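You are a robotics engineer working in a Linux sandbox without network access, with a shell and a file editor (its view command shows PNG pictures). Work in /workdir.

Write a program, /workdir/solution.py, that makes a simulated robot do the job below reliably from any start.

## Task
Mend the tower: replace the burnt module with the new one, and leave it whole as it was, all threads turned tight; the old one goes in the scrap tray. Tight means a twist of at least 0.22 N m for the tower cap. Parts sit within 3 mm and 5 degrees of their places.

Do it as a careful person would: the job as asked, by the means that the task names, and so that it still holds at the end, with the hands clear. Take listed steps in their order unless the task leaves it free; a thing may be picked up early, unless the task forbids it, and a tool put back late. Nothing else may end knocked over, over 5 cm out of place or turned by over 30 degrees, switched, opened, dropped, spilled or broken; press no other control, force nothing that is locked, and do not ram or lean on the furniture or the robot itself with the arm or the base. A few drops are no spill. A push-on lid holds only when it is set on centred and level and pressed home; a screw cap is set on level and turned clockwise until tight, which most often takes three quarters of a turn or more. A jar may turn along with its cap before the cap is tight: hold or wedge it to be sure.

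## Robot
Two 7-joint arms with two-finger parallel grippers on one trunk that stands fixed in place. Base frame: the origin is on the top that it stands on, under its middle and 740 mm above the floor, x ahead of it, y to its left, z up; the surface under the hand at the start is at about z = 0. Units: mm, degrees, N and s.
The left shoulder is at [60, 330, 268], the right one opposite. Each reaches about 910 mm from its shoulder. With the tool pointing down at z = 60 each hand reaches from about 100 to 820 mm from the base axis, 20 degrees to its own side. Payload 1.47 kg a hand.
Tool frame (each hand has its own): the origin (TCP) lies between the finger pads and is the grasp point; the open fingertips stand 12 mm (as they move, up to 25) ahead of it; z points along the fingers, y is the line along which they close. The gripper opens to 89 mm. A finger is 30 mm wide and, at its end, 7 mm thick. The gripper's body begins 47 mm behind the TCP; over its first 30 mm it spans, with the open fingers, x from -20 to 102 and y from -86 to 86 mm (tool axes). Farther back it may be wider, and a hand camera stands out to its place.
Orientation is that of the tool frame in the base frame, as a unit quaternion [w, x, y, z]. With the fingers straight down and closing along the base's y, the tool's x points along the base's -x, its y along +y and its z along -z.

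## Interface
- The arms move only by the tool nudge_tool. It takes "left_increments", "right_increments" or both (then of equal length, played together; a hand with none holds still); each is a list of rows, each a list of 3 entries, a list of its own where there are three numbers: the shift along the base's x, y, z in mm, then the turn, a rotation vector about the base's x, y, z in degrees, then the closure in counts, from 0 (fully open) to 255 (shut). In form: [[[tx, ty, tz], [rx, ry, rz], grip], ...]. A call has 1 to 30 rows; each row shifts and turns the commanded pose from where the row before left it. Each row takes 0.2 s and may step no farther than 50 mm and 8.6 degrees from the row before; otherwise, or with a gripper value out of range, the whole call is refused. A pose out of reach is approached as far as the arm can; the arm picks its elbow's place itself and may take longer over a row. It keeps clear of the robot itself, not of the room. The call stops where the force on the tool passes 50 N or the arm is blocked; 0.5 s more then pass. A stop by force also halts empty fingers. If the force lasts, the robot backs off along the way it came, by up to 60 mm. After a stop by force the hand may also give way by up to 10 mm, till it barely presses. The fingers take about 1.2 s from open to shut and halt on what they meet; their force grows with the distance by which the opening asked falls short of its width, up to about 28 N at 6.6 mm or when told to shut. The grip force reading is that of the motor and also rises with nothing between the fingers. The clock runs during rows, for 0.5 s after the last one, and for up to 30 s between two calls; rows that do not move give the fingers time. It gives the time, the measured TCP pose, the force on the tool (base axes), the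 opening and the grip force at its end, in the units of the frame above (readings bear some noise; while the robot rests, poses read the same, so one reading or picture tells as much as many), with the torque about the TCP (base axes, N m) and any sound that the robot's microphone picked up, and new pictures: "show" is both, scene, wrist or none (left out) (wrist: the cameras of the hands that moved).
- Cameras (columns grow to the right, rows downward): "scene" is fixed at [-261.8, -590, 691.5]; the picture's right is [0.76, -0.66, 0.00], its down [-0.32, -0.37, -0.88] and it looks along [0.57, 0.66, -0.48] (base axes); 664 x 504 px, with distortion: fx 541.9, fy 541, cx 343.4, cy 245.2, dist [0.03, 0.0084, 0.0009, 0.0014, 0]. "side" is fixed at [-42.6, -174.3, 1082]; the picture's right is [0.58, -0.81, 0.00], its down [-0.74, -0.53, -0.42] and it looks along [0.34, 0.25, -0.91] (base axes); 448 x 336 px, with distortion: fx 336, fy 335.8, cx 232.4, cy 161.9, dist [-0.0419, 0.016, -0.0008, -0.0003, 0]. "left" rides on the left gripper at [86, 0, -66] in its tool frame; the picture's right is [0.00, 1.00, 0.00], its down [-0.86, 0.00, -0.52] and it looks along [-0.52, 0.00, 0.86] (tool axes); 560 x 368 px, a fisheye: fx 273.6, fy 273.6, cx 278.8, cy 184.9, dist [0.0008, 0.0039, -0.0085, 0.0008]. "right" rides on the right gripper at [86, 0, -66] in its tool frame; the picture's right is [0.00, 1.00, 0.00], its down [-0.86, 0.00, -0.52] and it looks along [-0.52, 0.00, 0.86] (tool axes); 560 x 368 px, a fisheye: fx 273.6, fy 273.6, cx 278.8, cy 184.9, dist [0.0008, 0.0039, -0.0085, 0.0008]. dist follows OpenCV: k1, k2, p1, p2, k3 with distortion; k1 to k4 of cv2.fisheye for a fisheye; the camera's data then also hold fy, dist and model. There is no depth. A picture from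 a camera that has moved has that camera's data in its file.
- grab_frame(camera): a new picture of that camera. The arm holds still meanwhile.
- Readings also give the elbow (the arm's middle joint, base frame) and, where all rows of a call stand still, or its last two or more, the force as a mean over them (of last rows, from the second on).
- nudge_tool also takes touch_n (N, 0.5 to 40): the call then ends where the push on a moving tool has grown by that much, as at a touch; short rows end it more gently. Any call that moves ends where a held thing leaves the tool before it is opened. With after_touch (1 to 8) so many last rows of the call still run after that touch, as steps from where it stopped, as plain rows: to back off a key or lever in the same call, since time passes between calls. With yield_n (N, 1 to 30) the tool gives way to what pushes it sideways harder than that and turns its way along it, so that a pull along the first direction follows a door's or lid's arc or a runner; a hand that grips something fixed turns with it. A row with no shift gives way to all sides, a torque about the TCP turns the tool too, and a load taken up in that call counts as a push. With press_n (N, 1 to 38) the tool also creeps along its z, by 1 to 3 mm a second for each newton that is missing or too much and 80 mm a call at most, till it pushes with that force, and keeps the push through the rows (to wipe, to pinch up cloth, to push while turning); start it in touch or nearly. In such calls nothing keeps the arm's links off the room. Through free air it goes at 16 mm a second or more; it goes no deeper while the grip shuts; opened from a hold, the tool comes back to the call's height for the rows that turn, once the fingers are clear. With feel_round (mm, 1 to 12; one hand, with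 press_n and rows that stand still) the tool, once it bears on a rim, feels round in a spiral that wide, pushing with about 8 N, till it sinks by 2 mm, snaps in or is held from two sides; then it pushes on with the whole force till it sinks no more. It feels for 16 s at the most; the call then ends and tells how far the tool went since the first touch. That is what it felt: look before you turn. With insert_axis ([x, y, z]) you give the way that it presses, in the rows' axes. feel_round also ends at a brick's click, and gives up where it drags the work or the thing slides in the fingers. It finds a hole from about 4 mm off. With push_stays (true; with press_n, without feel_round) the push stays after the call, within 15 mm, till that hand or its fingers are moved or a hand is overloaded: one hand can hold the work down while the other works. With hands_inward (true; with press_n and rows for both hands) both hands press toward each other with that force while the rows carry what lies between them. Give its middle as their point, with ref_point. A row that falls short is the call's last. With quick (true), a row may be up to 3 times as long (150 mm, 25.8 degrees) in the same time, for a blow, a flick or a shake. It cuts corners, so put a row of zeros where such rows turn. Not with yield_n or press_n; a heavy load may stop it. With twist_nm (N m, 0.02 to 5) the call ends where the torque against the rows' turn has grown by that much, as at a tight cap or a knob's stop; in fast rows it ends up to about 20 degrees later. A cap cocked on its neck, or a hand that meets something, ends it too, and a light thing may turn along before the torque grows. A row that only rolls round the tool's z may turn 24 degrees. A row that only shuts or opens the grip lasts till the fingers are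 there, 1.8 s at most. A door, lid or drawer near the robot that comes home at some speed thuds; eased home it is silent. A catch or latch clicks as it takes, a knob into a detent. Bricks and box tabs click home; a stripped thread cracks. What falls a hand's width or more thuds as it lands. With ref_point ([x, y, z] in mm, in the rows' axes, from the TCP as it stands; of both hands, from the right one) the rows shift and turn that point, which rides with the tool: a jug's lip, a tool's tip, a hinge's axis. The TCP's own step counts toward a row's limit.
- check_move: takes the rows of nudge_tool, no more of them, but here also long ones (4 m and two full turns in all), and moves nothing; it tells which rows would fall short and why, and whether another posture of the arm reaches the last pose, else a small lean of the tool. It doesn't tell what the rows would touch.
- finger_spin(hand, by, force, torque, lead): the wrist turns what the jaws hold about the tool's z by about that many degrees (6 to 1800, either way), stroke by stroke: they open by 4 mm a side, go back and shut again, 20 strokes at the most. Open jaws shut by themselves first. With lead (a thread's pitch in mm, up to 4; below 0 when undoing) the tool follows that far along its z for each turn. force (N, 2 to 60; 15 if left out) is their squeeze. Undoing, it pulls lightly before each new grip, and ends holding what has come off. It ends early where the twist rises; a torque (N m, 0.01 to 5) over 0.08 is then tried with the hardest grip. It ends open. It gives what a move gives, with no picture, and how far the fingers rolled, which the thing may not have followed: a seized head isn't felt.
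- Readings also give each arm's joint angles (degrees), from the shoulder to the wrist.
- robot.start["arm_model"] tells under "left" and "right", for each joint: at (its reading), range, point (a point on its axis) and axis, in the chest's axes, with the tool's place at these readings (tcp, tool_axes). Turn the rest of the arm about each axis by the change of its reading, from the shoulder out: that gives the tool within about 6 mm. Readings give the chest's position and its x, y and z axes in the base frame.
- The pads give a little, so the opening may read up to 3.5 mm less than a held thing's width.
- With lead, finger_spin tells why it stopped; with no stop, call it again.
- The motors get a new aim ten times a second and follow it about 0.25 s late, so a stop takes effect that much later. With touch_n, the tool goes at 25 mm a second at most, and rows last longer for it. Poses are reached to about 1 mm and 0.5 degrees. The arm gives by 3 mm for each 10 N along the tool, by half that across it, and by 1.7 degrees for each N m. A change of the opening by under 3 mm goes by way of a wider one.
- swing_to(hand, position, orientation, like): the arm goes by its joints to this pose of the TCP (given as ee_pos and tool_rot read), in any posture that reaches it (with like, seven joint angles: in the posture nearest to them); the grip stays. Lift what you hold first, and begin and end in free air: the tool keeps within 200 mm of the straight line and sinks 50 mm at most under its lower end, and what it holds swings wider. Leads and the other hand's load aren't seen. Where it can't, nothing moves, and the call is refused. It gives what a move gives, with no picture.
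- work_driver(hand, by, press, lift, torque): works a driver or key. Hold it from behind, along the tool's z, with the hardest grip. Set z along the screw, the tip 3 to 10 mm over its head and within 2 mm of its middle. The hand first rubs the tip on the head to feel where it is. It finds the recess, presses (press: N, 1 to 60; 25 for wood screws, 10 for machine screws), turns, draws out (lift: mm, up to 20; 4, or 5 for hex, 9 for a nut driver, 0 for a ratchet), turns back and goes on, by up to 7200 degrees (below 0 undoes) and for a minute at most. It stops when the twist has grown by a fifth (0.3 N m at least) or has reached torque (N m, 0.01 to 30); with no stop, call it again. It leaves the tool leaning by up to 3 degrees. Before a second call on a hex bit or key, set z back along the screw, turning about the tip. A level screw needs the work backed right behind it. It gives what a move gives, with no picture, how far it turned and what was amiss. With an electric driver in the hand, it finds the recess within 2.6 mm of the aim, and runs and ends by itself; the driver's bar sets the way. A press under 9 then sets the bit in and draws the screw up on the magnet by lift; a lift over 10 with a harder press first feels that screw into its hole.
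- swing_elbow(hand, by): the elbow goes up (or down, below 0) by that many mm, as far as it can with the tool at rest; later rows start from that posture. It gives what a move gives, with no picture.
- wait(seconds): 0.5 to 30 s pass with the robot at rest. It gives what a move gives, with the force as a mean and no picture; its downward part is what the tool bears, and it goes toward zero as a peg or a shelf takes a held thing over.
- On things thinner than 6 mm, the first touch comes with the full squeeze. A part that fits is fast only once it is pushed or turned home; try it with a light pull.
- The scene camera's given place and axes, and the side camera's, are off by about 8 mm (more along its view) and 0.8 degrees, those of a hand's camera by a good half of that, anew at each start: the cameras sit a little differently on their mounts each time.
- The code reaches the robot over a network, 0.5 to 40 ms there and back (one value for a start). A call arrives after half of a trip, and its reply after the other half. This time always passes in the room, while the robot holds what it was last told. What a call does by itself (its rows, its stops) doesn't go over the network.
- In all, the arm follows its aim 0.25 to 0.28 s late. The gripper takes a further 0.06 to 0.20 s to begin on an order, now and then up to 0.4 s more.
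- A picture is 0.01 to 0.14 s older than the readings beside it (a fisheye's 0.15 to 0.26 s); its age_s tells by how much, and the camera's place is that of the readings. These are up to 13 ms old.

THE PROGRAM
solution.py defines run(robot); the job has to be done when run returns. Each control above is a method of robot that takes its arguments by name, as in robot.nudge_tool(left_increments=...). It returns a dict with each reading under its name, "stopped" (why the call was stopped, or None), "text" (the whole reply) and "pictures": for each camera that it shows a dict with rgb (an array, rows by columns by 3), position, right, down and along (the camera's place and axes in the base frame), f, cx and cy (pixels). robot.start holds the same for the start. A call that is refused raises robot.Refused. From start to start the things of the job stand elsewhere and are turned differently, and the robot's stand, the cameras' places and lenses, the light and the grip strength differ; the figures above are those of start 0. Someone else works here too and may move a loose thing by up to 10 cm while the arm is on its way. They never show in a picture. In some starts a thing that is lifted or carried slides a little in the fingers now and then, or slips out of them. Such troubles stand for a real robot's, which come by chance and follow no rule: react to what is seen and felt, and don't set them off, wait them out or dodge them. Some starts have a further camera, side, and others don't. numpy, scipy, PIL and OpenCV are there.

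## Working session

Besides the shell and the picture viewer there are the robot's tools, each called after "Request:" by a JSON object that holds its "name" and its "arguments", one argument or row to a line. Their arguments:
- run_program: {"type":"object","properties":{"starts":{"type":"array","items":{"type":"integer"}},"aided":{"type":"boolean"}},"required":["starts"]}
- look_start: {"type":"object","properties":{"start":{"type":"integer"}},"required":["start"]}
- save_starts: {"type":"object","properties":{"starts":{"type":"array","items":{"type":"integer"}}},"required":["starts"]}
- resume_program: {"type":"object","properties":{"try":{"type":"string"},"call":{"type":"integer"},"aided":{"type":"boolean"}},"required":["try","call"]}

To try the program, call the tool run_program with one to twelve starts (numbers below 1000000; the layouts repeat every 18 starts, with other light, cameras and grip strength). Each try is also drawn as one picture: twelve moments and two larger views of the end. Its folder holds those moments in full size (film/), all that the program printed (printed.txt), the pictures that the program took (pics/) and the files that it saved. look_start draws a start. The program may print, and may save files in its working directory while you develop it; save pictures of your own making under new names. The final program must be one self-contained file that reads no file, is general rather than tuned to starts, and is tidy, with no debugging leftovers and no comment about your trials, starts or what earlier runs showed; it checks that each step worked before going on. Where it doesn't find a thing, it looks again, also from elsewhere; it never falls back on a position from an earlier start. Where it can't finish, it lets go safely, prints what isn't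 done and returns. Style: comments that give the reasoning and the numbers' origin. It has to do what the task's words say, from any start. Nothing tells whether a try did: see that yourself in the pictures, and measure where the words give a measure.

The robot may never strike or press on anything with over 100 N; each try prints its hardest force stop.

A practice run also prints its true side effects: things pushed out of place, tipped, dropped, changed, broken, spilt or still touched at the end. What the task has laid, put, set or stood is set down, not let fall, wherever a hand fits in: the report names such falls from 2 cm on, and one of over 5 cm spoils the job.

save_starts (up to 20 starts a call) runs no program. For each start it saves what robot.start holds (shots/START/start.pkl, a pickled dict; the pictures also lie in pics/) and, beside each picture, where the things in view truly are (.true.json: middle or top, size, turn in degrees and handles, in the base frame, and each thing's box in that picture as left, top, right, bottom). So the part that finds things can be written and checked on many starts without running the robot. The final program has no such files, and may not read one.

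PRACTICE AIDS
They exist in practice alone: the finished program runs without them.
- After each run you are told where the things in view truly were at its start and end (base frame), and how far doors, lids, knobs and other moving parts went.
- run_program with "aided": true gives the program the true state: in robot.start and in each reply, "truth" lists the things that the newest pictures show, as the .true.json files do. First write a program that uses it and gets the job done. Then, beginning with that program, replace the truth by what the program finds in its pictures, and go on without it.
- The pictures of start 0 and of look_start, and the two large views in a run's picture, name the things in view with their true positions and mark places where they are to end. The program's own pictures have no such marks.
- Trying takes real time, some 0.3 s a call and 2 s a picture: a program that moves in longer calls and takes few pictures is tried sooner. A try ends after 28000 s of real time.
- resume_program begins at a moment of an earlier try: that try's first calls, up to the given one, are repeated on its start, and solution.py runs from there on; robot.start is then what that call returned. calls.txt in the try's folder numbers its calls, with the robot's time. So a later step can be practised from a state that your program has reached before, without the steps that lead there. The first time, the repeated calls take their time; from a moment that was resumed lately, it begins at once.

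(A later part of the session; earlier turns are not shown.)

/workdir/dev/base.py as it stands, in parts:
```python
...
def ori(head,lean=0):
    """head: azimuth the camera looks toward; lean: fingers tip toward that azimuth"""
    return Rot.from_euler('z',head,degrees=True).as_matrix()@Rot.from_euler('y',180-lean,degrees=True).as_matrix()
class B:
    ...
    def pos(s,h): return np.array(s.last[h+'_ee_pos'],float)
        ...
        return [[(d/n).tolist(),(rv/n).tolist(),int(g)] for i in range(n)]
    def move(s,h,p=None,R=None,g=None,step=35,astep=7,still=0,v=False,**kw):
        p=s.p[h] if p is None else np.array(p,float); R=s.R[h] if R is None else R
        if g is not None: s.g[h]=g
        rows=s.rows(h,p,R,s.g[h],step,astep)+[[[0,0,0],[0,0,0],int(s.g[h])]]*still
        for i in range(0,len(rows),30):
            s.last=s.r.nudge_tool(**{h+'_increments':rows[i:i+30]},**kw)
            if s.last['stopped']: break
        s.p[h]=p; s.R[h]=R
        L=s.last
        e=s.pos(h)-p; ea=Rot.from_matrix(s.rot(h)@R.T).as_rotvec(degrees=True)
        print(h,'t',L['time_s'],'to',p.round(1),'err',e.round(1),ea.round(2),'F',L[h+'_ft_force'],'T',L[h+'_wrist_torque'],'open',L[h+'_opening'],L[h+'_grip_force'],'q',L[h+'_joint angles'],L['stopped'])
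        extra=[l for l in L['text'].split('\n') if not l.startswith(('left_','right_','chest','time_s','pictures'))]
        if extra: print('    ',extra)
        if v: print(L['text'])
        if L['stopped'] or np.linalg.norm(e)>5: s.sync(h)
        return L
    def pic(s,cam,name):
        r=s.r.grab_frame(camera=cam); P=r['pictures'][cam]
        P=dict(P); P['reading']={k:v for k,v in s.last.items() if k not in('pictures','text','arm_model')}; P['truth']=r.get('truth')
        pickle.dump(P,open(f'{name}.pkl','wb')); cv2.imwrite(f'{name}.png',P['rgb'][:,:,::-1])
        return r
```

```bash
cd /workdir/runs/004_start3; ls . pics film; cut -c1-260 printed.txt | grep -v '^left_\|^chest' | head -70; cat calls.txt | cut -c1-150 | tail -8
cat > /workdir/mont.py <<'E'
import sys,cv2,numpy as np
# usage: mont.py out cols scale files...
out,cols,sc=sys.argv[1],int(sys.argv[2]),float(sys.argv[3])
ims=[]
for f in sys.argv[4:]:
    im=cv2.imread(f)
    if ims: im=cv2.resize(im,(ims[0].shape[1],ims[0].shape[0]),interpolation=cv2.INTER_CUBIC)
    else: im=cv2.resize(im,None,fx=sc,fy=sc,interpolation=cv2.INTER_CUBIC if sc>=1 else cv2.INTER_AREA)
    cv2.putText(im,f.split('/')[-1][:-4],(5,20),0,0.6,(0,255,255),2); ims.append(im)
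while len(ims)%cols: ims.append(ims[0]*0)
cv2.imwrite(out,np.vstack([np.hstack(ims[i:i+cols]) for i in range(0,len(ims),cols)]))
E
python3 /workdir/mont.py /workdir/v/m.png 3 1.15 a{1,2,3,4,5,6,7,8,9,10,11}.png s10.png
```

```text
.:
a1.pkl
a1.png
a10.pkl
a10.png
a11.pkl
a11.png
a2.pkl
a2.png
a3.pkl
a3.png
a4.pkl
a4.png
a5.pkl
a5.png
a6.pkl
a6.png
a7.pkl
a7.png
a8.pkl
a8.png
a9.pkl
a9.png
calls.txt
film
film.png
pics
printed.txt
s10.pkl
s10.png
solution.py

film:
00_0s.png
01_6s.png
02_6s.png
03_11s.png
04_11s.png
05_17s.png
06_17s.png
07_20s.png
08_20s.png
09_85s.png
10_85s.png
11_85s.png

pics:
000_left.json
000_left.png
000_right.json
000_right.png
000_scene.json
000_scene.png
000_side.json
000_side.png
002_right.json
002_right.png
005_right.json
005_right.png
008_right.json
008_right.png
011_right.json
011_right.png
014_right.json
014_right.png
016_right.json
016_right.png
018_right.json
018_right.png
022_right.json
022_right.png
024_right.json
024_right.png
026_right.json
026_right.png
027_scene.json
027_scene.png
030_right.json
030_right.png
dict_keys(['stopped', 'text', 'time_s', 'left_ee_pos', 'left_tool_rot', 'left_ft_force', 'left_wrist_torque', 'left_opening', 'left_grip_force', 'left_joint angles', 'left_elbow', 'right_ee_pos', 'right_tool_rot', 'right_ft_force', 'right_wrist_torque', 'right
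right t 1.4 to [380. 180. 330.] err [-0.2 -0.3  0.2] [ 0.05  0.02 -0.05] F [0.8, 0.3, -0.4] T [-0.02, -0.05, 0.02] open 89.0 0.1 q [44.6, 14.1, 21.6, 88.4, -22.1, 66.7, -123.2] None
     ["right joints allow a turn about the tool's z of: [300.0, -50.0]"]
dict_keys(['stopped', 'text', 'taken', 'truth', 'pictures']) taken
left t 3.3 to [300. 600. 380.] err [-1.5  0.5  1.5] [-0.11  0.    0.  ] F [0.0, 0.7, -0.6] T [-0.07, -0.03, -0.02] open 88.6 0.1 q [-62.5, -22.1, 10.6, 113.1, 4.1, 88.8, 127.2] None
     ["left joints allow a turn about the tool's z of: [360.0, -50.0]"]
right t 4.8 to [440. 340. 260.] err [-17.9 -47.   20.5] [-0.12  3.3   8.4 ] F [0.2, 0.2, -1.5] T [-0.01, -0.02, -0.03] open 89.0 0.1 q [65.3, 57.8, 12.4, 26.6, -36.7, 89.9, -105.2] None
     ['right hand out of reach, approached as far as the arm can: row 5 (row 5: the arm is stretched; short by 24.0 mm and 4.0 degrees)', "right joints allow a turn about the tool's z of: [280.0, -70.0]"]
right t 5.6 to [500. 420. 240.] err [ -76.3 -126.5   40.9] [0.06 3.17 8.57] F [0.3, 0.7, -0.5] T [0.05, 0.0, 0.0] open 89.0 0.0 q [65.4, 58.3, 12.2, 25.8, -36.6, 89.9, -105.4] None
     ['right hand out of reach, approached as far as the arm can: row 1 (row 1: the arm is stretched; short by 30.0 mm and 2.0 degrees)', "right joints allow a turn about the tool's z of: [290.0, -70.0]"]
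right t 6.4 to [400. 300. 280.] err [21.6 -6.8 -0.4] [ -1.29 -15.89  -5.07] F [0.5, 0.6, -0.4] T [0.0, 0.03, -0.02] open 89.0 0.0 q [66.2, 59.0, 9.2, 24.1, -33.1, 90.4, -106.7] None
     ['right hand out of reach, approached as far as the arm can: row 1 (row 1: the arm is stretched; short by 7.0 mm and 5.0 degrees)', "right joints allow a turn about the tool's z of: [290.0, -70.0]"]
right t 9.6 to [240. -63. 200.] err [ 0.5 -1.8 -1.3] [ 0.36  0.07 -0.1 ] F [0.6, 0.3, -0.2] T [-0.02, 0.01, 0.04] open 89.0 0.0 q [76.0, -29.5, -18.9, 148.2, -10.3, 60.1, -175.3] None
     ["right joints allow a turn about the tool's z of: [360.0, -50.0]"]
right t 10.9 to [240. -63.  60.] err [ 0.8 -0.5  0.8] [-0.26 -0.02 -0.1 ] F [0.4, -0.5, -0.3] T [0.01, -0.02, 0.01] open 89.0 0.0 q [90.2, -10.4, -36.4, 158.3, -12.2, 30.8, -175.1] None
     ["right joints allow a turn about the tool's z of: [360.0, 0.0]"]
right t 13.1 to [230. 150. 200.] err [ 2.5 -1.8  2. ] [-0.05  0.07 -0.14] F [0.8, 0.0, 0.6] T [0.04, 0.01, 0.03] open 89.0 0.1 q [84.1, -6.4, -16.1, 142.4, -34.6, 10.9, -140.1] None
     ["right joints allow a turn about the tool's z of: [360.0, -40.0]"]
right t 14.3 to [220. 130. 100.] err [ 2.4 -1.2  1.9] [ 0.06  0.09 -0.06] F [0.5, -0.5, -0.9] T [0.03, 0.01, 0.0] open 89.0 0.1 q [78.0, 8.3, -16.0, 136.9, -101.4, -0.7, -75.4] None
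     ["right joints allow a turn about the tool's z of: [250.0, -180.0]"]
right t 15.5 to [220. 130. 200.] err [ 1.3 -2.4  2.5] [-0.12  0.11  0.02] F [-0.2, 0.2, 1.1] T [0.0, 0.02, -0.02] open 89.0 0.1 q [83.7, -10.8, -15.5, 146.4, -37.6, 11.7, -137.7] None
     ["right joints allow a turn about the tool's z of: [360.0, -60.0]"]
right t 17.1 to [260. 200. 200.] err [ 0.6 -1.7  0.9] [-0.   0.  -0.1] F [0.2, -0.3, -1.0] T [-0.01, -0.02, 0.02] open 89.0 0.0 q [84.0, 20.2, -17.2, 96.2, 6.5, 64.5, -175.0] None
     ["right joints allow a turn about the tool's z of: [70.0, 0.0]"]
right t 18.0 to [260. 200. 142.] err [ 3.7 -0.4  1.6] [-0.06  0.1  -0.1 ] F [0.4, 0.2, 0.0] T [-0.02, 0.01, -0.01] open 89.0 0.1 q [82.3, 24.0, -15.4, 100.4, 7.4, 56.7, -175.8] None
     ["right joints allow a turn about the tool's z of: [360.0, 0.0]"]
right t 20.1 to [260. 200. 142.] err [0.8 1.  2.3] [0.1  0.06 0.16] F [-3.7, 0.5, 2.6] T [0.0, -0.04, -0.1] open 49.8 24.4 q [82.4, 23.9, -15.2, 100.4, 7.5, 56.6, -175.9] None
     ["right joints allow a turn about the tool's z of: [360.0, 0.0]"]
time_s: 20.1
right_ee_pos: [260.8, 201.0, 144.3]
right_tool_rot: [0.0, -0.501, 0.865, 0.001]
right_ft_force: [-3.7, 0.5, 2.6]
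right_mean force: [-1.87, 0.84, 1.27]
right_wrist_torque: [0.0, -0.04, -0.1]
right_opening: 49.8
right_grip_force: 24.4
right_joint angles: [82.4, 23.9, -15.2, 100.4, 7.5, 56.6, -175.9]
right_elbow: [95.5, -165.6, 515.2]
right joints allow a turn about the tool's z of: [360.0, 0.0]
time_s: 84.6
right_ee_pos: [260.3, 200.3, 147.7]
right_tool_rot: [0.001, -0.344, 0.939, -0.001]
right_ft_force: [-0.4, -0.1, -0.4]
right_mean force: [0.05, 0.08, 0.15]
right_wrist_torque: [0.03, -0.03, 0.02]
right_opening: 74.1
right_grip_force: 0.1
right_joint angles: [44.6, 25.5, 28.9, 100.2, -14.5, 58.0, -141.4]
right_elbow: [158.4, -193.1, 513.6]
fingers rolled: -700.0
strokes: 5
{'stopped': None, 'time_s': 84.6, 'left_ee_pos': [298.5, 600.4, 381.5], 'left_tool_rot': [0.0, 0.0, 1.0, 0.0], 'left_ft_force': [0.7, -0.6, 0.6], 'left_mean force': [-0.21, -0.24, 0.11], 'left_wrist_torque': [0.0, 0.0, -0.02], 'left_opening': 88.6, 'left_grip_
19 17.1 s grab_frame
20 18.0 s nudge_tool
21 18.0 s grab_frame
22 20.1 s nudge_tool
23 20.1 s grab_frame
24 20.1 s grab_frame
25 84.6 s finger_spin
26 84.6 s grab_frame
```

View /workdir/v/m.png

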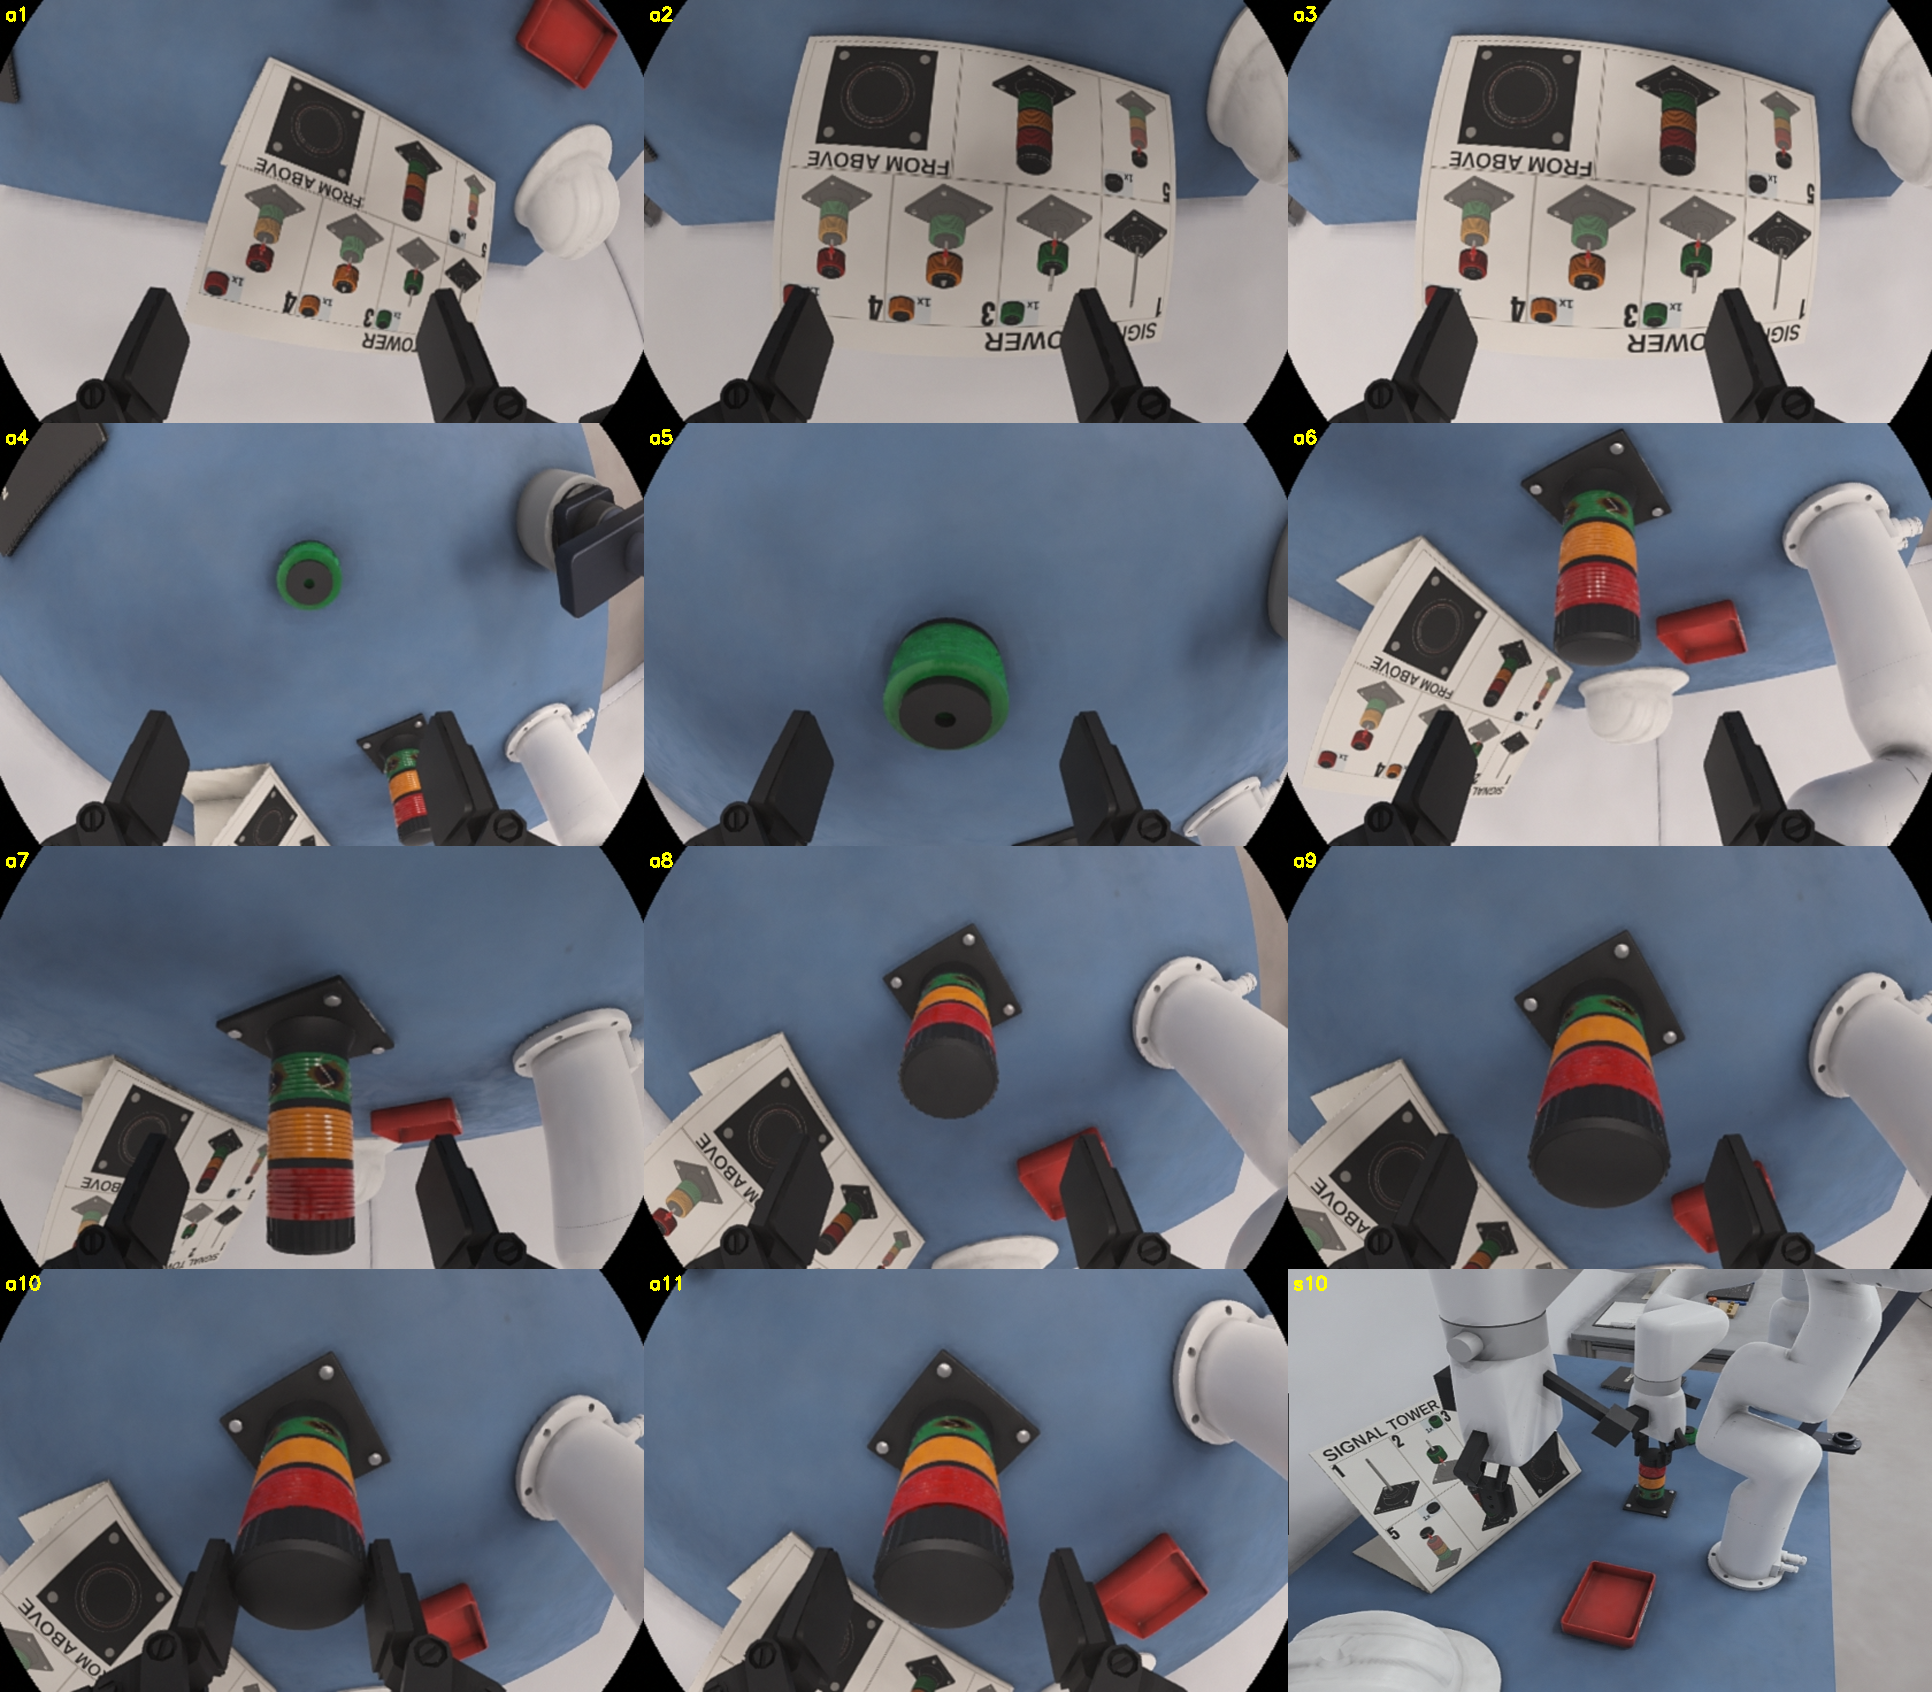

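```bash
cd /workdir; cat >> dev/base.py <<'E'
def tr(r,*names):
    for t in r.get('truth') or []:
        if any(n in t['name'] for n in names): print('      truth',t['name'],t.get('centre'),t.get('yaw'),t.get('tilt'),t.get('foot_top_z'))
E
cat > dev/e2.py <<'E'
def run(robot):
    b=B(robot); h='right'; b.g[h]=60
    z=139.
    for k in range(12):
        b.move(h,[260,200,z],ori(-100,0),g=50,astep=8)
        b.move(h,g=255)
        r=b.move(h,[260,200,z+0.5],ori(50,0),astep=8); z+=0.5; tr(r,'cap','red')
        r=b.move(h,[260,200,z+3],still=3); tr(r,'cap')
        if r[h+'_mean force'][2]>-3: break
        b.move(h,[260,200,z]); b.move(h,g=50)
    r=b.move(h,[260,200,z+15],step=3,touch_n=15); tr(r,'cap','red'); b.pic(h,'b1')
    r=b.move(h,[260,200,z+50]); tr(r,'cap','red'); b.pic(h,'b2')
    b.move(h,[330,40,z+50]); b.move(h,[330,40,40]); r=b.move(h,[330,40,10],step=2,touch_n=4); tr(r,'cap')
    b.move(h,g=0); b.move(h,[330,40,100]); b.pic(h,'b3')
    b.move(h,[330,40,190]); b.move(h,[260,200,190]); b.pic(h,'b4')
    b.move(h,[260,200,140]); b.pic(h,'b5')
    b.move(h,[260,200,110]); b.move(h,g=255); b.pic(h,'b6')
    r=b.move(h,[260,200,140],step=5); tr(r,'red','orange'); b.pic(h,'b7')
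    r=b.move(h,[260,200,170],step=5); tr(r,'red','orange'); b.pic(h,'b8')
    r=b.move(h,[260,200,200]); b.pic(h,'b9')
    b.move(h,[420,-40,200]); b.move(h,[420,-40,45]); r=b.move(h,[420,-40,10],step=2,touch_n=4); tr(r,'red')
    b.move(h,g=0); b.move(h,[420,-40,190]); b.move(h,[260,200,190]); b.move(h,[260,200,130]); b.pic(h,'b10')
    b.move(h,[240,175,110],ori(50,38)); b.pic(h,'b11'); b.pic('scene','s11')
E
cat dev/base.py dev/e2.py > solution.py
```

```text
(no output)
```

Request:
{"name": "resume_program", "arguments": {
  "try": "runs/004_start3",
  "call": 26,
  "aided": true
}}

```text
start 3: the program ran to its end; ended at 157 s after 51 calls; force stops 7, the hardest at 58 N; side effects: none; picture: runs/005_start3/film.png
truly, at the start (base frame, mm): new module middle [240.0, -63.0, 19.0], turned 133.0 degrees; orange module middle [260.0, 200.0, 72.0], turned -90.0 degrees; red module middle [260.0, 200.0, 104.0], turned -90.0 degrees; tower cap middle [260.0, 200.0, 128.0], turned -90.0 degrees; burnt module middle [260.0, 200.0, 41.0], turned -90.0 degrees; scrap top [250.0, 490.0, 4.0], turned -90.0 degrees; tower leaflet middle [572.0, 321.0, 133.0], turned -104.0 degrees; scrap tray middle [250.0, 490.0, 15.0], turned -90.0 degrees
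truly, at the end (base frame, mm): new module middle [240.0, -63.0, 19.0], turned 133.0 degrees; orange module middle [260.0, 201.0, 73.0], turned -87.0 degrees; red module middle [261.0, 201.0, 105.0], turned -2.0 degrees; tower cap middle [260.0, 200.0, 132.0], turned 135.0 degrees; burnt module middle [260.0, 199.0, 41.0], turned -87.0 degrees; scrap top [250.0, 490.0, 4.0], turned -90.0 degrees; scrap tray middle [250.0, 490.0, 15.0], turned -90.0 degrees; tower leaflet middle [572.0, 321.0, 133.0], turned -104.0 degrees; hard hat middle [480.0, 720.0, 70.0], turned -70.0 degrees
stop); the commanded pose is now the measured one
     ["right joints allow a turn about the tool's z of: [350.0, -40.0]", 'stops so far: 7, the hardest at 58 N', 'stopped in row 4 (right hand): the force on the tool passed its limit at 57 N (the readings are from after the stop); the commanded pose is now the measured one']
right t 147.0 to [420. -40.  10.] err [-161.8  197.6  128.5] [-0.31 -0.41 -1.75] F [0.0, 0.1, 0.4] T [-0.01, -0.03, 0.01] open 0.3 17.3 q [12.3, 30.8, 62.3, 110.4, -29.5, 57.5, -153.1] stopped in row 1 (right hand): the force on the tool changed by as much as was asked; the commanded pose now lies on the row's line, as far along as the tool got
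     ["right joints allow a turn about the tool's z of: [350.0, -40.0]", 'stops so far: 7, the hardest at 58 N', "stopped in row 1 (right hand): the force on the tool changed by as much as was asked; the commanded pose now lies on the row's line, as far along as the tool got"]
      truth red module [261.0, 201.0, 105.0] -2.0 0 [86.0, 123.0]
right t 148.9 to [258.2 157.6 138.5] err [ 0.4  0.2 -1.6] [-0.22  0.14 -0.41] F [-0.8, 0.5, -0.2] T [0.02, -0.01, 0.0] open 88.6 0.2 q [12.7, 31.1, 61.9, 110.2, -29.6, 57.7, -152.6] None
     ["right joints allow a turn about the tool's z of: [350.0, -40.0]", 'stops so far: 7, the hardest at 58 N']
right t 151.0 to [420. -40. 190.] err [-2.2 -1.2 -3. ] [-0.    0.   -0.26] F [-0.8, 0.2, 0.4] T [-0.04, -0.02, 0.0] open 88.6 0.0 q [-42.5, 43.4, 95.1, 119.0, -43.3, 72.3, -169.6] None
     ["right joints allow a turn about the tool's z of: [360.0, -10.0]", 'stops so far: 7, the hardest at 58 N']
right t 154.1 to [260. 200. 190.] err [-0.1  0.6 -1.6] [-0.16  0.04 -0.41] F [0.0, 0.0, 0.3] T [-0.01, -0.01, 0.0] open 88.6 0.0 q [14.6, 44.1, 73.0, 94.5, -41.2, 74.0, -145.5] None
     ["right joints allow a turn about the tool's z of: [70.0, -40.0]", 'stops so far: 7, the hardest at 58 N']
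right t 155.0 to [260. 200. 130.] err [ 0.1 -0.3 -2.7] [-0.32  0.09 -0.41] F [-0.6, 0.2, 0.6] T [-0.04, -0.02, 0.04] open 88.6 0.1 q [15.7, 47.5, 68.5, 98.9, -45.3, 67.2, -143.5] None
     ["right joints allow a turn about the tool's z of: [350.0, -40.0]", 'stops so far: 7, the hardest at 58 N']
right t 156.8 to [240. 175. 110.] err [ 1.5 -1.  -2.1] [-0.04  0.08 -0.6 ] F [0.0, -0.8, -0.4] T [0.0, 0.0, 0.0] open 88.6 0.1 q [11.6, 23.3, 60.1, 131.3, -97.9, 28.2, -78.1] None
     ["right joints allow a turn about the tool's z of: [260.0, -90.0]", 'stops so far: 7, the hardest at 58 N']
```

```bash
ls /workdir/runs
```

```text
002_start13
004_start3
005_start3
```

```bash
cd /workdir/runs/005_start3; grep -v 'joints allow' printed.txt | cut -c1-230 | head -40; python3 /workdir/mont.py /workdir/v/m.png 3 1 b{1,2,3,4,5,6}.png
```

```text
right t 88.7 to [260. 200. 139.] err [ 0.   1.  -0.1] [0.03 0.32 0.1 ] F [-0.2, 0.5, 1.0] T [-0.03, -0.02, 0.01] open 71.8 0.1 q [61.4, 23.8, 9.1, 100.8, -4.1, 55.8, -8.0] None
right t 90.7 to [260. 200. 139.] err [ 0.2  0.5 -0.4] [-0.06  0.25  0.02] F [-0.3, 0.0, 0.4] T [-0.03, 0.03, -0.03] open 48.9 24.7 q [61.3, 23.8, 9.1, 100.9, -4.1, 55.7, -8.0] None
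right t 95.0 to [260.  200.  139.5] err [-0.2 -0.1 -0.1] [-0.36 -0.04  0.05] F [-3.1, -3.2, 2.3] T [-0.19, -0.11, -0.1] open 48.9 24.0 q [42.9, 26.8, 31.0, 100.4, -16.2, 57.6, -149.9] None
      truth red module [260.0, 200.0, 105.0] 60.0 0 [86.0, 123.0]
      truth tower cap [260.0, 200.0, 131.0] 40.0 0 [120.0, 141.0]
right t 96.4 to [260.  200.  142.5] err [-0.2 -0.1 -3.1] [-0.31 -0.15  0.05] F [-2.1, -1.5, -4.8] T [-0.18, -0.15, 0.05] open 48.9 24.3 q [42.9, 26.8, 31.0, 100.4, -16.2, 57.6, -150.0] None
      truth tower cap [260.0, 200.0, 131.0] 40.0 0 [120.0, 141.0]
right t 97.1 to [260.  200.  139.5] err [-0.2 -0.1 -0.1] [-0.31 -0.15  0.05] F [-3.1, -4.1, 0.1] T [-0.22, -0.09, 0.0] open 48.9 24.3 q [42.9, 26.8, 31.0, 100.4, -16.2, 57.6, -150.0] None
right t 99.2 to [260.  200.  139.5] err [-0.2 -0.1 -0.2] [-0.42 -0.19  0.05] F [-1.3, -0.3, 0.6] T [-0.01, -0.01, 0.02] open 71.0 0.1 q [42.9, 26.8, 31.0, 100.4, -16.3, 57.6, -149.9] None
right t 103.6 to [260.  200.  139.5] err [ 0.5  0.2 -1.2] [0.18 0.15 0.18] F [0.0, 0.0, 0.3] T [0.0, -0.02, -0.02] open 71.0 0.1 q [60.9, 23.7, 9.5, 101.1, -4.4, 55.4, -8.1] None
right t 105.4 to [260.  200.  139.5] err [ 0.1  0.4 -1. ] [0.18 0.15 0.34] F [-0.7, 3.0, -0.1] T [-0.02, -0.03, 0.02] open 49.4 24.5 q [60.9, 23.6, 9.6, 101.3, -4.4, 55.2, -8.1] None
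right t 109.7 to [260. 200. 140.] err [ 0.   0.2 -1.2] [-0.35  0.21  0.05] F [-2.9, -2.9, 2.6] T [0.0, 0.04, 0.01] open 49.4 24.6 q [42.6, 27.0, 31.3, 100.3, -16.2, 57.7, -150.1] None
      truth red module [260.0, 201.0, 105.0] -149.0 0 [86.0, 124.0]
      truth tower cap [260.0, 200.0, 131.0] -172.0 0 [121.0, 142.0]
right t 111.0 to [260. 200. 143.] err [-0.1  0.1 -4.2] [-0.3   0.11  0.05] F [-0.9, 3.8, -4.8] T [0.04, 0.03, 0.02] open 49.4 24.1 q [42.6, 26.9, 31.3, 100.4, -16.2, 57.5, -150.1] None
      truth tower cap [260.0, 200.0, 131.0] -172.0 0 [121.0, 142.0]
right t 111.8 to [260. 200. 140.] err [ 0.   0.2 -1.2] [-0.41  0.06  0.16] F [-2.7, -2.4, 1.6] T [0.0, 0.04, 0.02] open 49.4 24.5 q [42.6, 27.0, 31.3, 100.2, -16.2, 57.7, -150.1] None
right t 113.3 to [260. 200. 140.] err [ 0.   0.2 -1.2] [-0.35  0.21  0.16] F [0.4, 0.1, -0.9] T [0.0, 0.01, -0.01] open 71.2 0.1 q [42.5, 27.0, 31.4, 100.2, -16.2, 57.7, -150.2] None
right t 117.6 to [260. 200. 140.] err [ 0.5  0.2 -1.2] [0.19 0.31 0.02] F [-0.5, -0.4, 0.0] T [0.02, 0.0, 0.02] open 71.2 0.0 q [60.7, 23.6, 9.7, 101.2, -4.4, 55.5, -7.9] None
right t 119.5 to [260. 200. 140.] err [ 0.1  0.5 -1.1] [0.03 0.32 0.18] F [-0.6, 0.5, -0.4] T [-0.02, 0.03, 0.03] open 48.7 23.9 q [60.8, 23.9, 9.7, 100.8, -4.4, 55.9, -7.9] None
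right t 123.8 to [260.  200.  140.5] err [-0.4 -0.1 -0.4] [-0.47 -0.35  0.16] F [-2.7, -1.4, 2.5] T [-0.27, -0.14, -0.15] open 48.3 23.8 q [42.5, 26.8, 31.6, 100.4, -16.9, 57.8, -149.5] None
      truth red module [261.0, 200.0, 105.0] 0.0 1 [86.0, 123.0]
      truth tower cap [260.0, 200.0, 132.0] -24.0 0 [121.0, 142.0]
right t 125.1 to [260.  200.  143.5] err [-0.4 -0.1 -3.4] [-0.42 -0.45  0.16] F [-2.3, 0.9, -2.1] T [-0.22, -0.19, -0.07] open 48.3 23.1 q [42.4, 26.8, 31.7, 100.4, -17.0, 57.7, -149.6] None
      truth tower cap [260.0, 200.0, 132.0] -23.0 0 [121.0, 142.0]
right t 126.4 to [260.  200.  155.5] err [ -0.4  -0.2 -15.2] [-0.32 -0.4   0.16] F [-0.9, 0.7, 0.7] T [-0.19, -0.07, 0.05] open 48.3 23.2 q [42.2, 26.8, 31.9, 100.6, -16.9, 57.6, -149.6] stopped in row 4 (right hand): the force on
      truth red module [261.0, 200.0, 105.0] 0.0 1 [86.0, 123.0]
      truth tower cap [260.0, 200.0, 132.0] -24.0 0 [121.0, 142.0]
right t 127.4 to [260.  200.  190.5] err [ -0.8  -0.9 -48.4] [-0.4   0.57 -0.  ] F [-1.3, 0.8, -0.3] T [-0.02, 0.0, -0.02] open 48.3 23.4 q [41.9, 27.1, 32.3, 99.8, -16.5, 58.7, -150.0] stopped in row 2 (right hand): the force on 
      truth red module [261.0, 200.0, 105.0] 0.0 0 [86.0, 123.0]
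      truth tower cap [260.0, 200.0, 132.0] -25.0 0 [121.0, 142.0]
right t 128.4 to [330.   40.  190.5] err [-77.7 149.8 -44.1] [0.94 0.7  1.79] F [-0.9, -1.8, 0.2] T [-0.01, 0.03, 0.04] open 48.3 23.7 q [39.7, 24.3, 34.0, 103.5, -14.9, 57.0, -152.5] stopped in row 3 (right hand): the force on th
right t 129.5 to [330.  40.  40.] err [-90.3 129.7  91. ] [1.32 1.26 3.99] F [-10.7, -7.4, 3.2] T [0.39, 0.09, 0.23] open 22.4 8.5 q [36.0, 21.2, 36.4, 111.3, -12.7, 51.5, -157.5] stopped in row 3 (right hand): the force on the to
right t 130.2 to [330.  40.  10.] err [-92.  126.8 119.9] [-0.56 -0.17 -0.15] F [-3.4, -4.8, 1.4] T [0.01, -0.02, 0.0] open 0.0 19.3 q [36.1, 20.9, 36.3, 111.7, -12.8, 51.8, -157.2] stopped in row 1 (right hand): the force on the 
      truth tower cap [260.0, 200.0, 132.0] 57.0 0 [121.0, 142.0]
right t 132.5 to [238.  166.8 129.9] err [-0.1 -0.4  0.4] [ 0.21 -0.15 -0.  ] F [0.4, -0.3, 0.3] T [0.01, 0.01, 0.04] open 88.6 0.0 q [36.0, 20.6, 36.4, 112.1, -12.7, 51.4, -157.2] None
right t 134.1 to [330.  40. 100.] err [-0.6  2.3  1.7] [ 0.31 -0.1   0.15] F [-0.8, -0.3, 0.7] T [-0.01, -0.01, -0.05] open 88.6 0.0 q [8.1, 12.5, 45.9, 128.8, -9.8, 43.1, -175.4] None
right t 135.2 to [330.  40. 190.] err [ 2.5  2.9 -0.1] [ 0.26 -0.25 -0.11] F [-0.5, -0.3, 0.0] T [0.01, 0.07, -0.06] open 88.6 0.1 q [-29.9, 9.5, 85.4, 122.2, -8.8, 57.3, -175.5] None
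right t 136.8 to [260. 200. 190.] err [-1.1  1.7  0.9] [ 0.21 -0.15 -0.11] F [0.8, -1.0, -0.3] T [-0.03, -0.03, 0.0] open 88.6 0.1 q [21.4, 33.5, 59.7, 95.7, -28.6, 67.9, -148.1] None
right t 137.8 to [260. 200. 140.] err [-0.6  2.   1. ] [ 0.15 -0.05 -0.  ] F [-0.4, 0.6, 0.0] T [0.03, -0.01, 0.02] open 88.6 0.0 q [22.7, 36.9, 56.7, 99.4, -32.1, 61.9, -146.3] None
```

View /workdir/v/m.png

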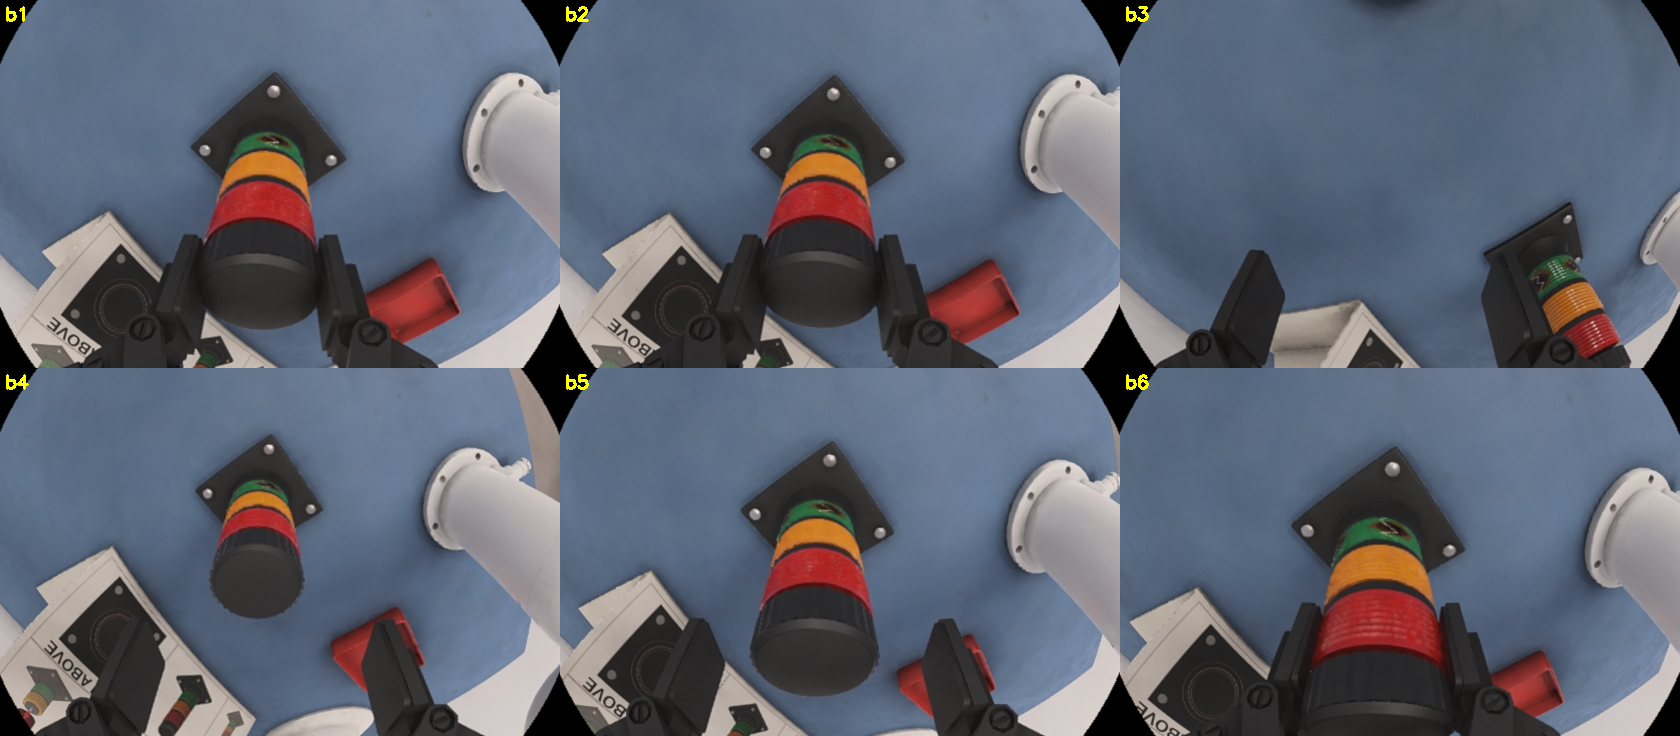

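```bash
cd /workdir; python3 - <<'E'
s=open('dev/base.py').read()
s=s.replace("""        print(h,'t',L['time_s'],'to',p.round(1),'err',e.round(1),ea.round(2),'F',L[h+'_ft_force'],'T',L[h+'_wrist_torque'],'open',L[h+'_opening'],L[h+'_grip_force'],'q',L[h+'_joint angles'],L['stopped'])
        extra=[l for l in L['text'].split('\\n') if not l.startswith(('left_','right_','chest','time_s','pictures'))]""",
"""        if not quiet or L['stopped']: print(L['time_s'],'to',p.round(1),'err',e.round(1),ea.round(1),'F',L.get(h+'_mean force',L[h+'_ft_force']),'T',L[h+'_wrist_torque'],'o',L[h+'_opening'],(L['stopped'] or '')[:80])
        extra=[l for l in L['text'].split('\\n') if not l.startswith(('left_','right_','chest','time_s','pictures','stop')) and 'joints allow' not in l]""")
s=s.replace("v=False,**kw","v=False,quiet=False,**kw")
open('dev/base.py','w').write(s)
E
cat > dev/e2.py <<'E'
def run(robot):
    b=B(robot); h='right'; b.g[h]=60
    z=144.
    for k in range(14):
        b.move(h,[260,200,z],ori(-120,0),g=70,astep=23,quiet=True) if k else b.move(h,[260,200,z],ori(-120,0),g=70,astep=8,quiet=True)
        b.move(h,g=255,quiet=True)
        r=b.move(h,[260,200,z],ori(55,0),astep=23); tr(r,'cap','red'); z0=b.pos(h)[2]
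        r=b.move(h,[260,200,z+4],still=2)
        if b.pos(h)[2]-z0>2.5 and r[h+'_mean force'][2]>-2.5: break
        z+=0.5
        b.move(h,[260,200,z],quiet=True); b.move(h,g=70,quiet=True)
    r=b.move(h,[260,200,z+15],step=3,touch_n=10); tr(r,'cap','red'); b.pic(h,'b1')
    if r['stopped']: return
    r=b.move(h,[260,200,z+50]); tr(r,'cap','red'); b.pic(h,'b2')
    b.move(h,[330,40,z+50]); b.move(h,[330,40,40]); r=b.move(h,[330,40,10],step=2,touch_n=4); tr(r,'cap')
    b.move(h,g=0); b.move(h,[330,40,100]); b.pic(h,'b3')
    b.move(h,[330,40,190]); b.move(h,[260,200,190]); b.pic(h,'b4')
    b.move(h,[260,200,140]); b.pic(h,'b5')
    b.move(h,[260,200,114]); b.move(h,g=255); b.pic(h,'b6')
    r=b.move(h,[260,200,140],step=5); tr(r,'red','orange'); b.pic(h,'b7')
    if r['stopped']: return
    r=b.move(h,[260,200,175],step=5); tr(r,'red','orange'); b.pic(h,'b8')
    r=b.move(h,[260,200,200]); b.pic(h,'b9')
    b.move(h,[420,-40,200]); b.move(h,[420,-40,45]); r=b.move(h,[420,-40,10],step=2,touch_n=4); tr(r,'red')
    b.move(h,g=0); b.move(h,[420,-40,190]); b.move(h,[260,200,190]); b.move(h,[260,200,130]); b.pic(h,'b10')
    b.move(h,[240,175,110],ori(50,38)); b.pic(h,'b11'); b.pic('scene','s11')
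E
cat dev/base.py dev/e2.py > solution.py
```

```text
(no output)
```

Request:
{"name": "resume_program", "arguments": {
  "try": "runs/004_start3",
  "call": 26,
  "aided": true
}}

```text
start 3: the program ran to its end; ended at 170 s after 63 calls; force stops 0; side effects: none; picture: runs/006_start3/film.png
truly, at the start (base frame, mm): new module middle [240.0, -63.0, 19.0], turned 133.0 degrees; orange module middle [260.0, 200.0, 72.0], turned -90.0 degrees; red module middle [260.0, 200.0, 104.0], turned -90.0 degrees; tower cap middle [260.0, 200.0, 128.0], turned -90.0 degrees; burnt module middle [260.0, 200.0, 41.0], turned -90.0 degrees; scrap top [250.0, 490.0, 4.0], turned -90.0 degrees; tower leaflet middle [572.0, 321.0, 133.0], turned -104.0 degrees; scrap tray middle [250.0, 490.0, 15.0], turned -90.0 degrees
truly, at the end (base frame, mm): new module middle [240.0, -63.0, 19.0], turned 133.0 degrees; orange module middle [260.0, 200.0, 73.0], turned -90.0 degrees; red module middle [421.0, -39.0, 19.0], turned -90.0 degrees; tower cap middle [331.0, 40.0, 11.0], turned 45.0 degrees; burnt module middle [260.0, 200.0, 41.0], turned -90.0 degrees; scrap top [250.0, 490.0, 4.0], turned -90.0 degrees; scrap tray middle [250.0, 490.0, 15.0], turned -90.0 degrees; tower leaflet middle [572.0, 321.0, 133.0], turned -104.0 degrees; hard hat middle [480.0, 720.0, 70.0], turned -70.0 degrees
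changed by as much as was 
      truth tower cap [331.0, 40.0, 11.0] 45.0 0 [0.0, 21.0]
143.1 to [330.4  39.7  24.3] err [0. 0. 0.] [0. 0. 0.] F [-0.12, -0.09, 0.02] T [0.01, 0.01, -0.01] o 88.4 
144.2 to [330.  40. 100.] err [-0.4 -0.9 -1.4] [ 0.2 -0.  -0.1] F [0.6, -0.2, -0.5] T [-0.01, 0.04, 0.01] o 88.4 
145.3 to [330.  40. 190.] err [ 0.8  0.3 -1.2] [ 0.2 -0.2 -0. ] F [0.0, 0.1, -0.8] T [0.01, -0.01, -0.03] o 88.4 
147.0 to [260. 200. 190.] err [-2.1 -0.5 -2. ] [-0.   0.  -0.1] F [0.1, -0.8, 0.5] T [0.0, 0.02, -0.02] o 88.4 
147.9 to [260. 200. 140.] err [-0.1 -0.3 -1.5] [-0.   0.  -0.1] F [0.5, 0.2, 0.4] T [0.03, -0.01, -0.01] o 88.4 
148.7 to [260. 200. 114.] err [-0.7 -0.4 -1.9] [0.  0.  0.1] F [-0.4, 0.0, 0.4] T [-0.01, -0.01, 0.0] o 88.4 
150.7 to [260. 200. 114.] err [-0.6 -0.8 -2.4] [0.  0.  0.1] F [0.01, -0.06, 0.15] T [0.01, -0.04, 0.0] o 49.9 
152.5 to [260. 200. 140.] err [-0.1  0.2 -1.2] [0.  0.  0.1] F [0.3, -0.9, -0.3] T [-0.01, -0.03, -0.02] o 49.9 
      truth orange module [260.0, 200.0, 73.0] -90.0 0 [54.0, 91.0]
      truth red module [261.0, 201.0, 132.0] -90.0 0 [113.0, 150.0]
154.4 to [260. 200. 175.] err [ 0.4  0.  -0.1] [0.  0.  0.1] F [0.3, -0.7, 0.1] T [0.0, 0.02, -0.03] o 49.9 
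      truth orange module [260.0, 200.0, 73.0] -90.0 0 [54.0, 91.0]
      truth red module [261.0, 201.0, 168.0] -90.0 0 [149.0, 186.0]
155.1 to [260. 200. 200.] err [-0.2 -0.1  1. ] [0. 0. 0.] F [-0.3, 0.5, -0.1] T [-0.06, -0.02, 0.0] o 49.9 
157.5 to [420. -40. 200.] err [ 1.8 -0.5 -1.7] [0.1 0.1 0.2] F [-0.1, 0.0, -0.5] T [-0.01, 0.0, -0.04] o 49.9 
159.0 to [420. -40.  45.] err [ 1.   0.5 -2.5] [0.  0.  0.1] F [-0.4, -0.2, -0.7] T [0.0, -0.05, 0.01] o 49.9 
161.8 to [420. -40.  10.] err [ 0.3  0.1 15.6] [0. 0. 0.] F [0.1, 0.7, 0.3] T [0.02, -0.06, 0.0] o 49.9 stopped in row 11 (right hand): the force on the tool changed by as much as was 
      truth red module [421.0, -39.0, 19.0] -90.0 0 [0.0, 37.0]
163.1 to [420.3 -39.9  25.6] err [-0.1  0.   0. ] [0.  0.  0.1] F [0.09, 0.09, 0.1] T [0.0, -0.02, 0.0] o 88.8 
164.7 to [420. -40. 190.] err [-1.5  0.1 -1.1] [-0.  -0.2  0.1] F [-0.4, -0.3, -0.4] T [0.05, 0.01, 0.01] o 88.8 
167.1 to [260. 200. 190.] err [-1.4  0.2  0. ] [-0.2  0.   0.1] F [0.5, 0.0, 0.6] T [-0.01, -0.02, 0.01] o 88.8 
168.0 to [260. 200. 130.] err [0.1 0.7 1.2] [-0.2  0.   0.1] F [0.4, -0.6, 0.6] T [0.0, 0.01, 0.0] o 88.8 
169.8 to [240. 175. 110.] err [0.3 0.6 1.5] [ 0.2  0.  -0.3] F [-0.3, -0.1, 0.7] T [-0.03, 0.02, 0.0] o 88.8
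```

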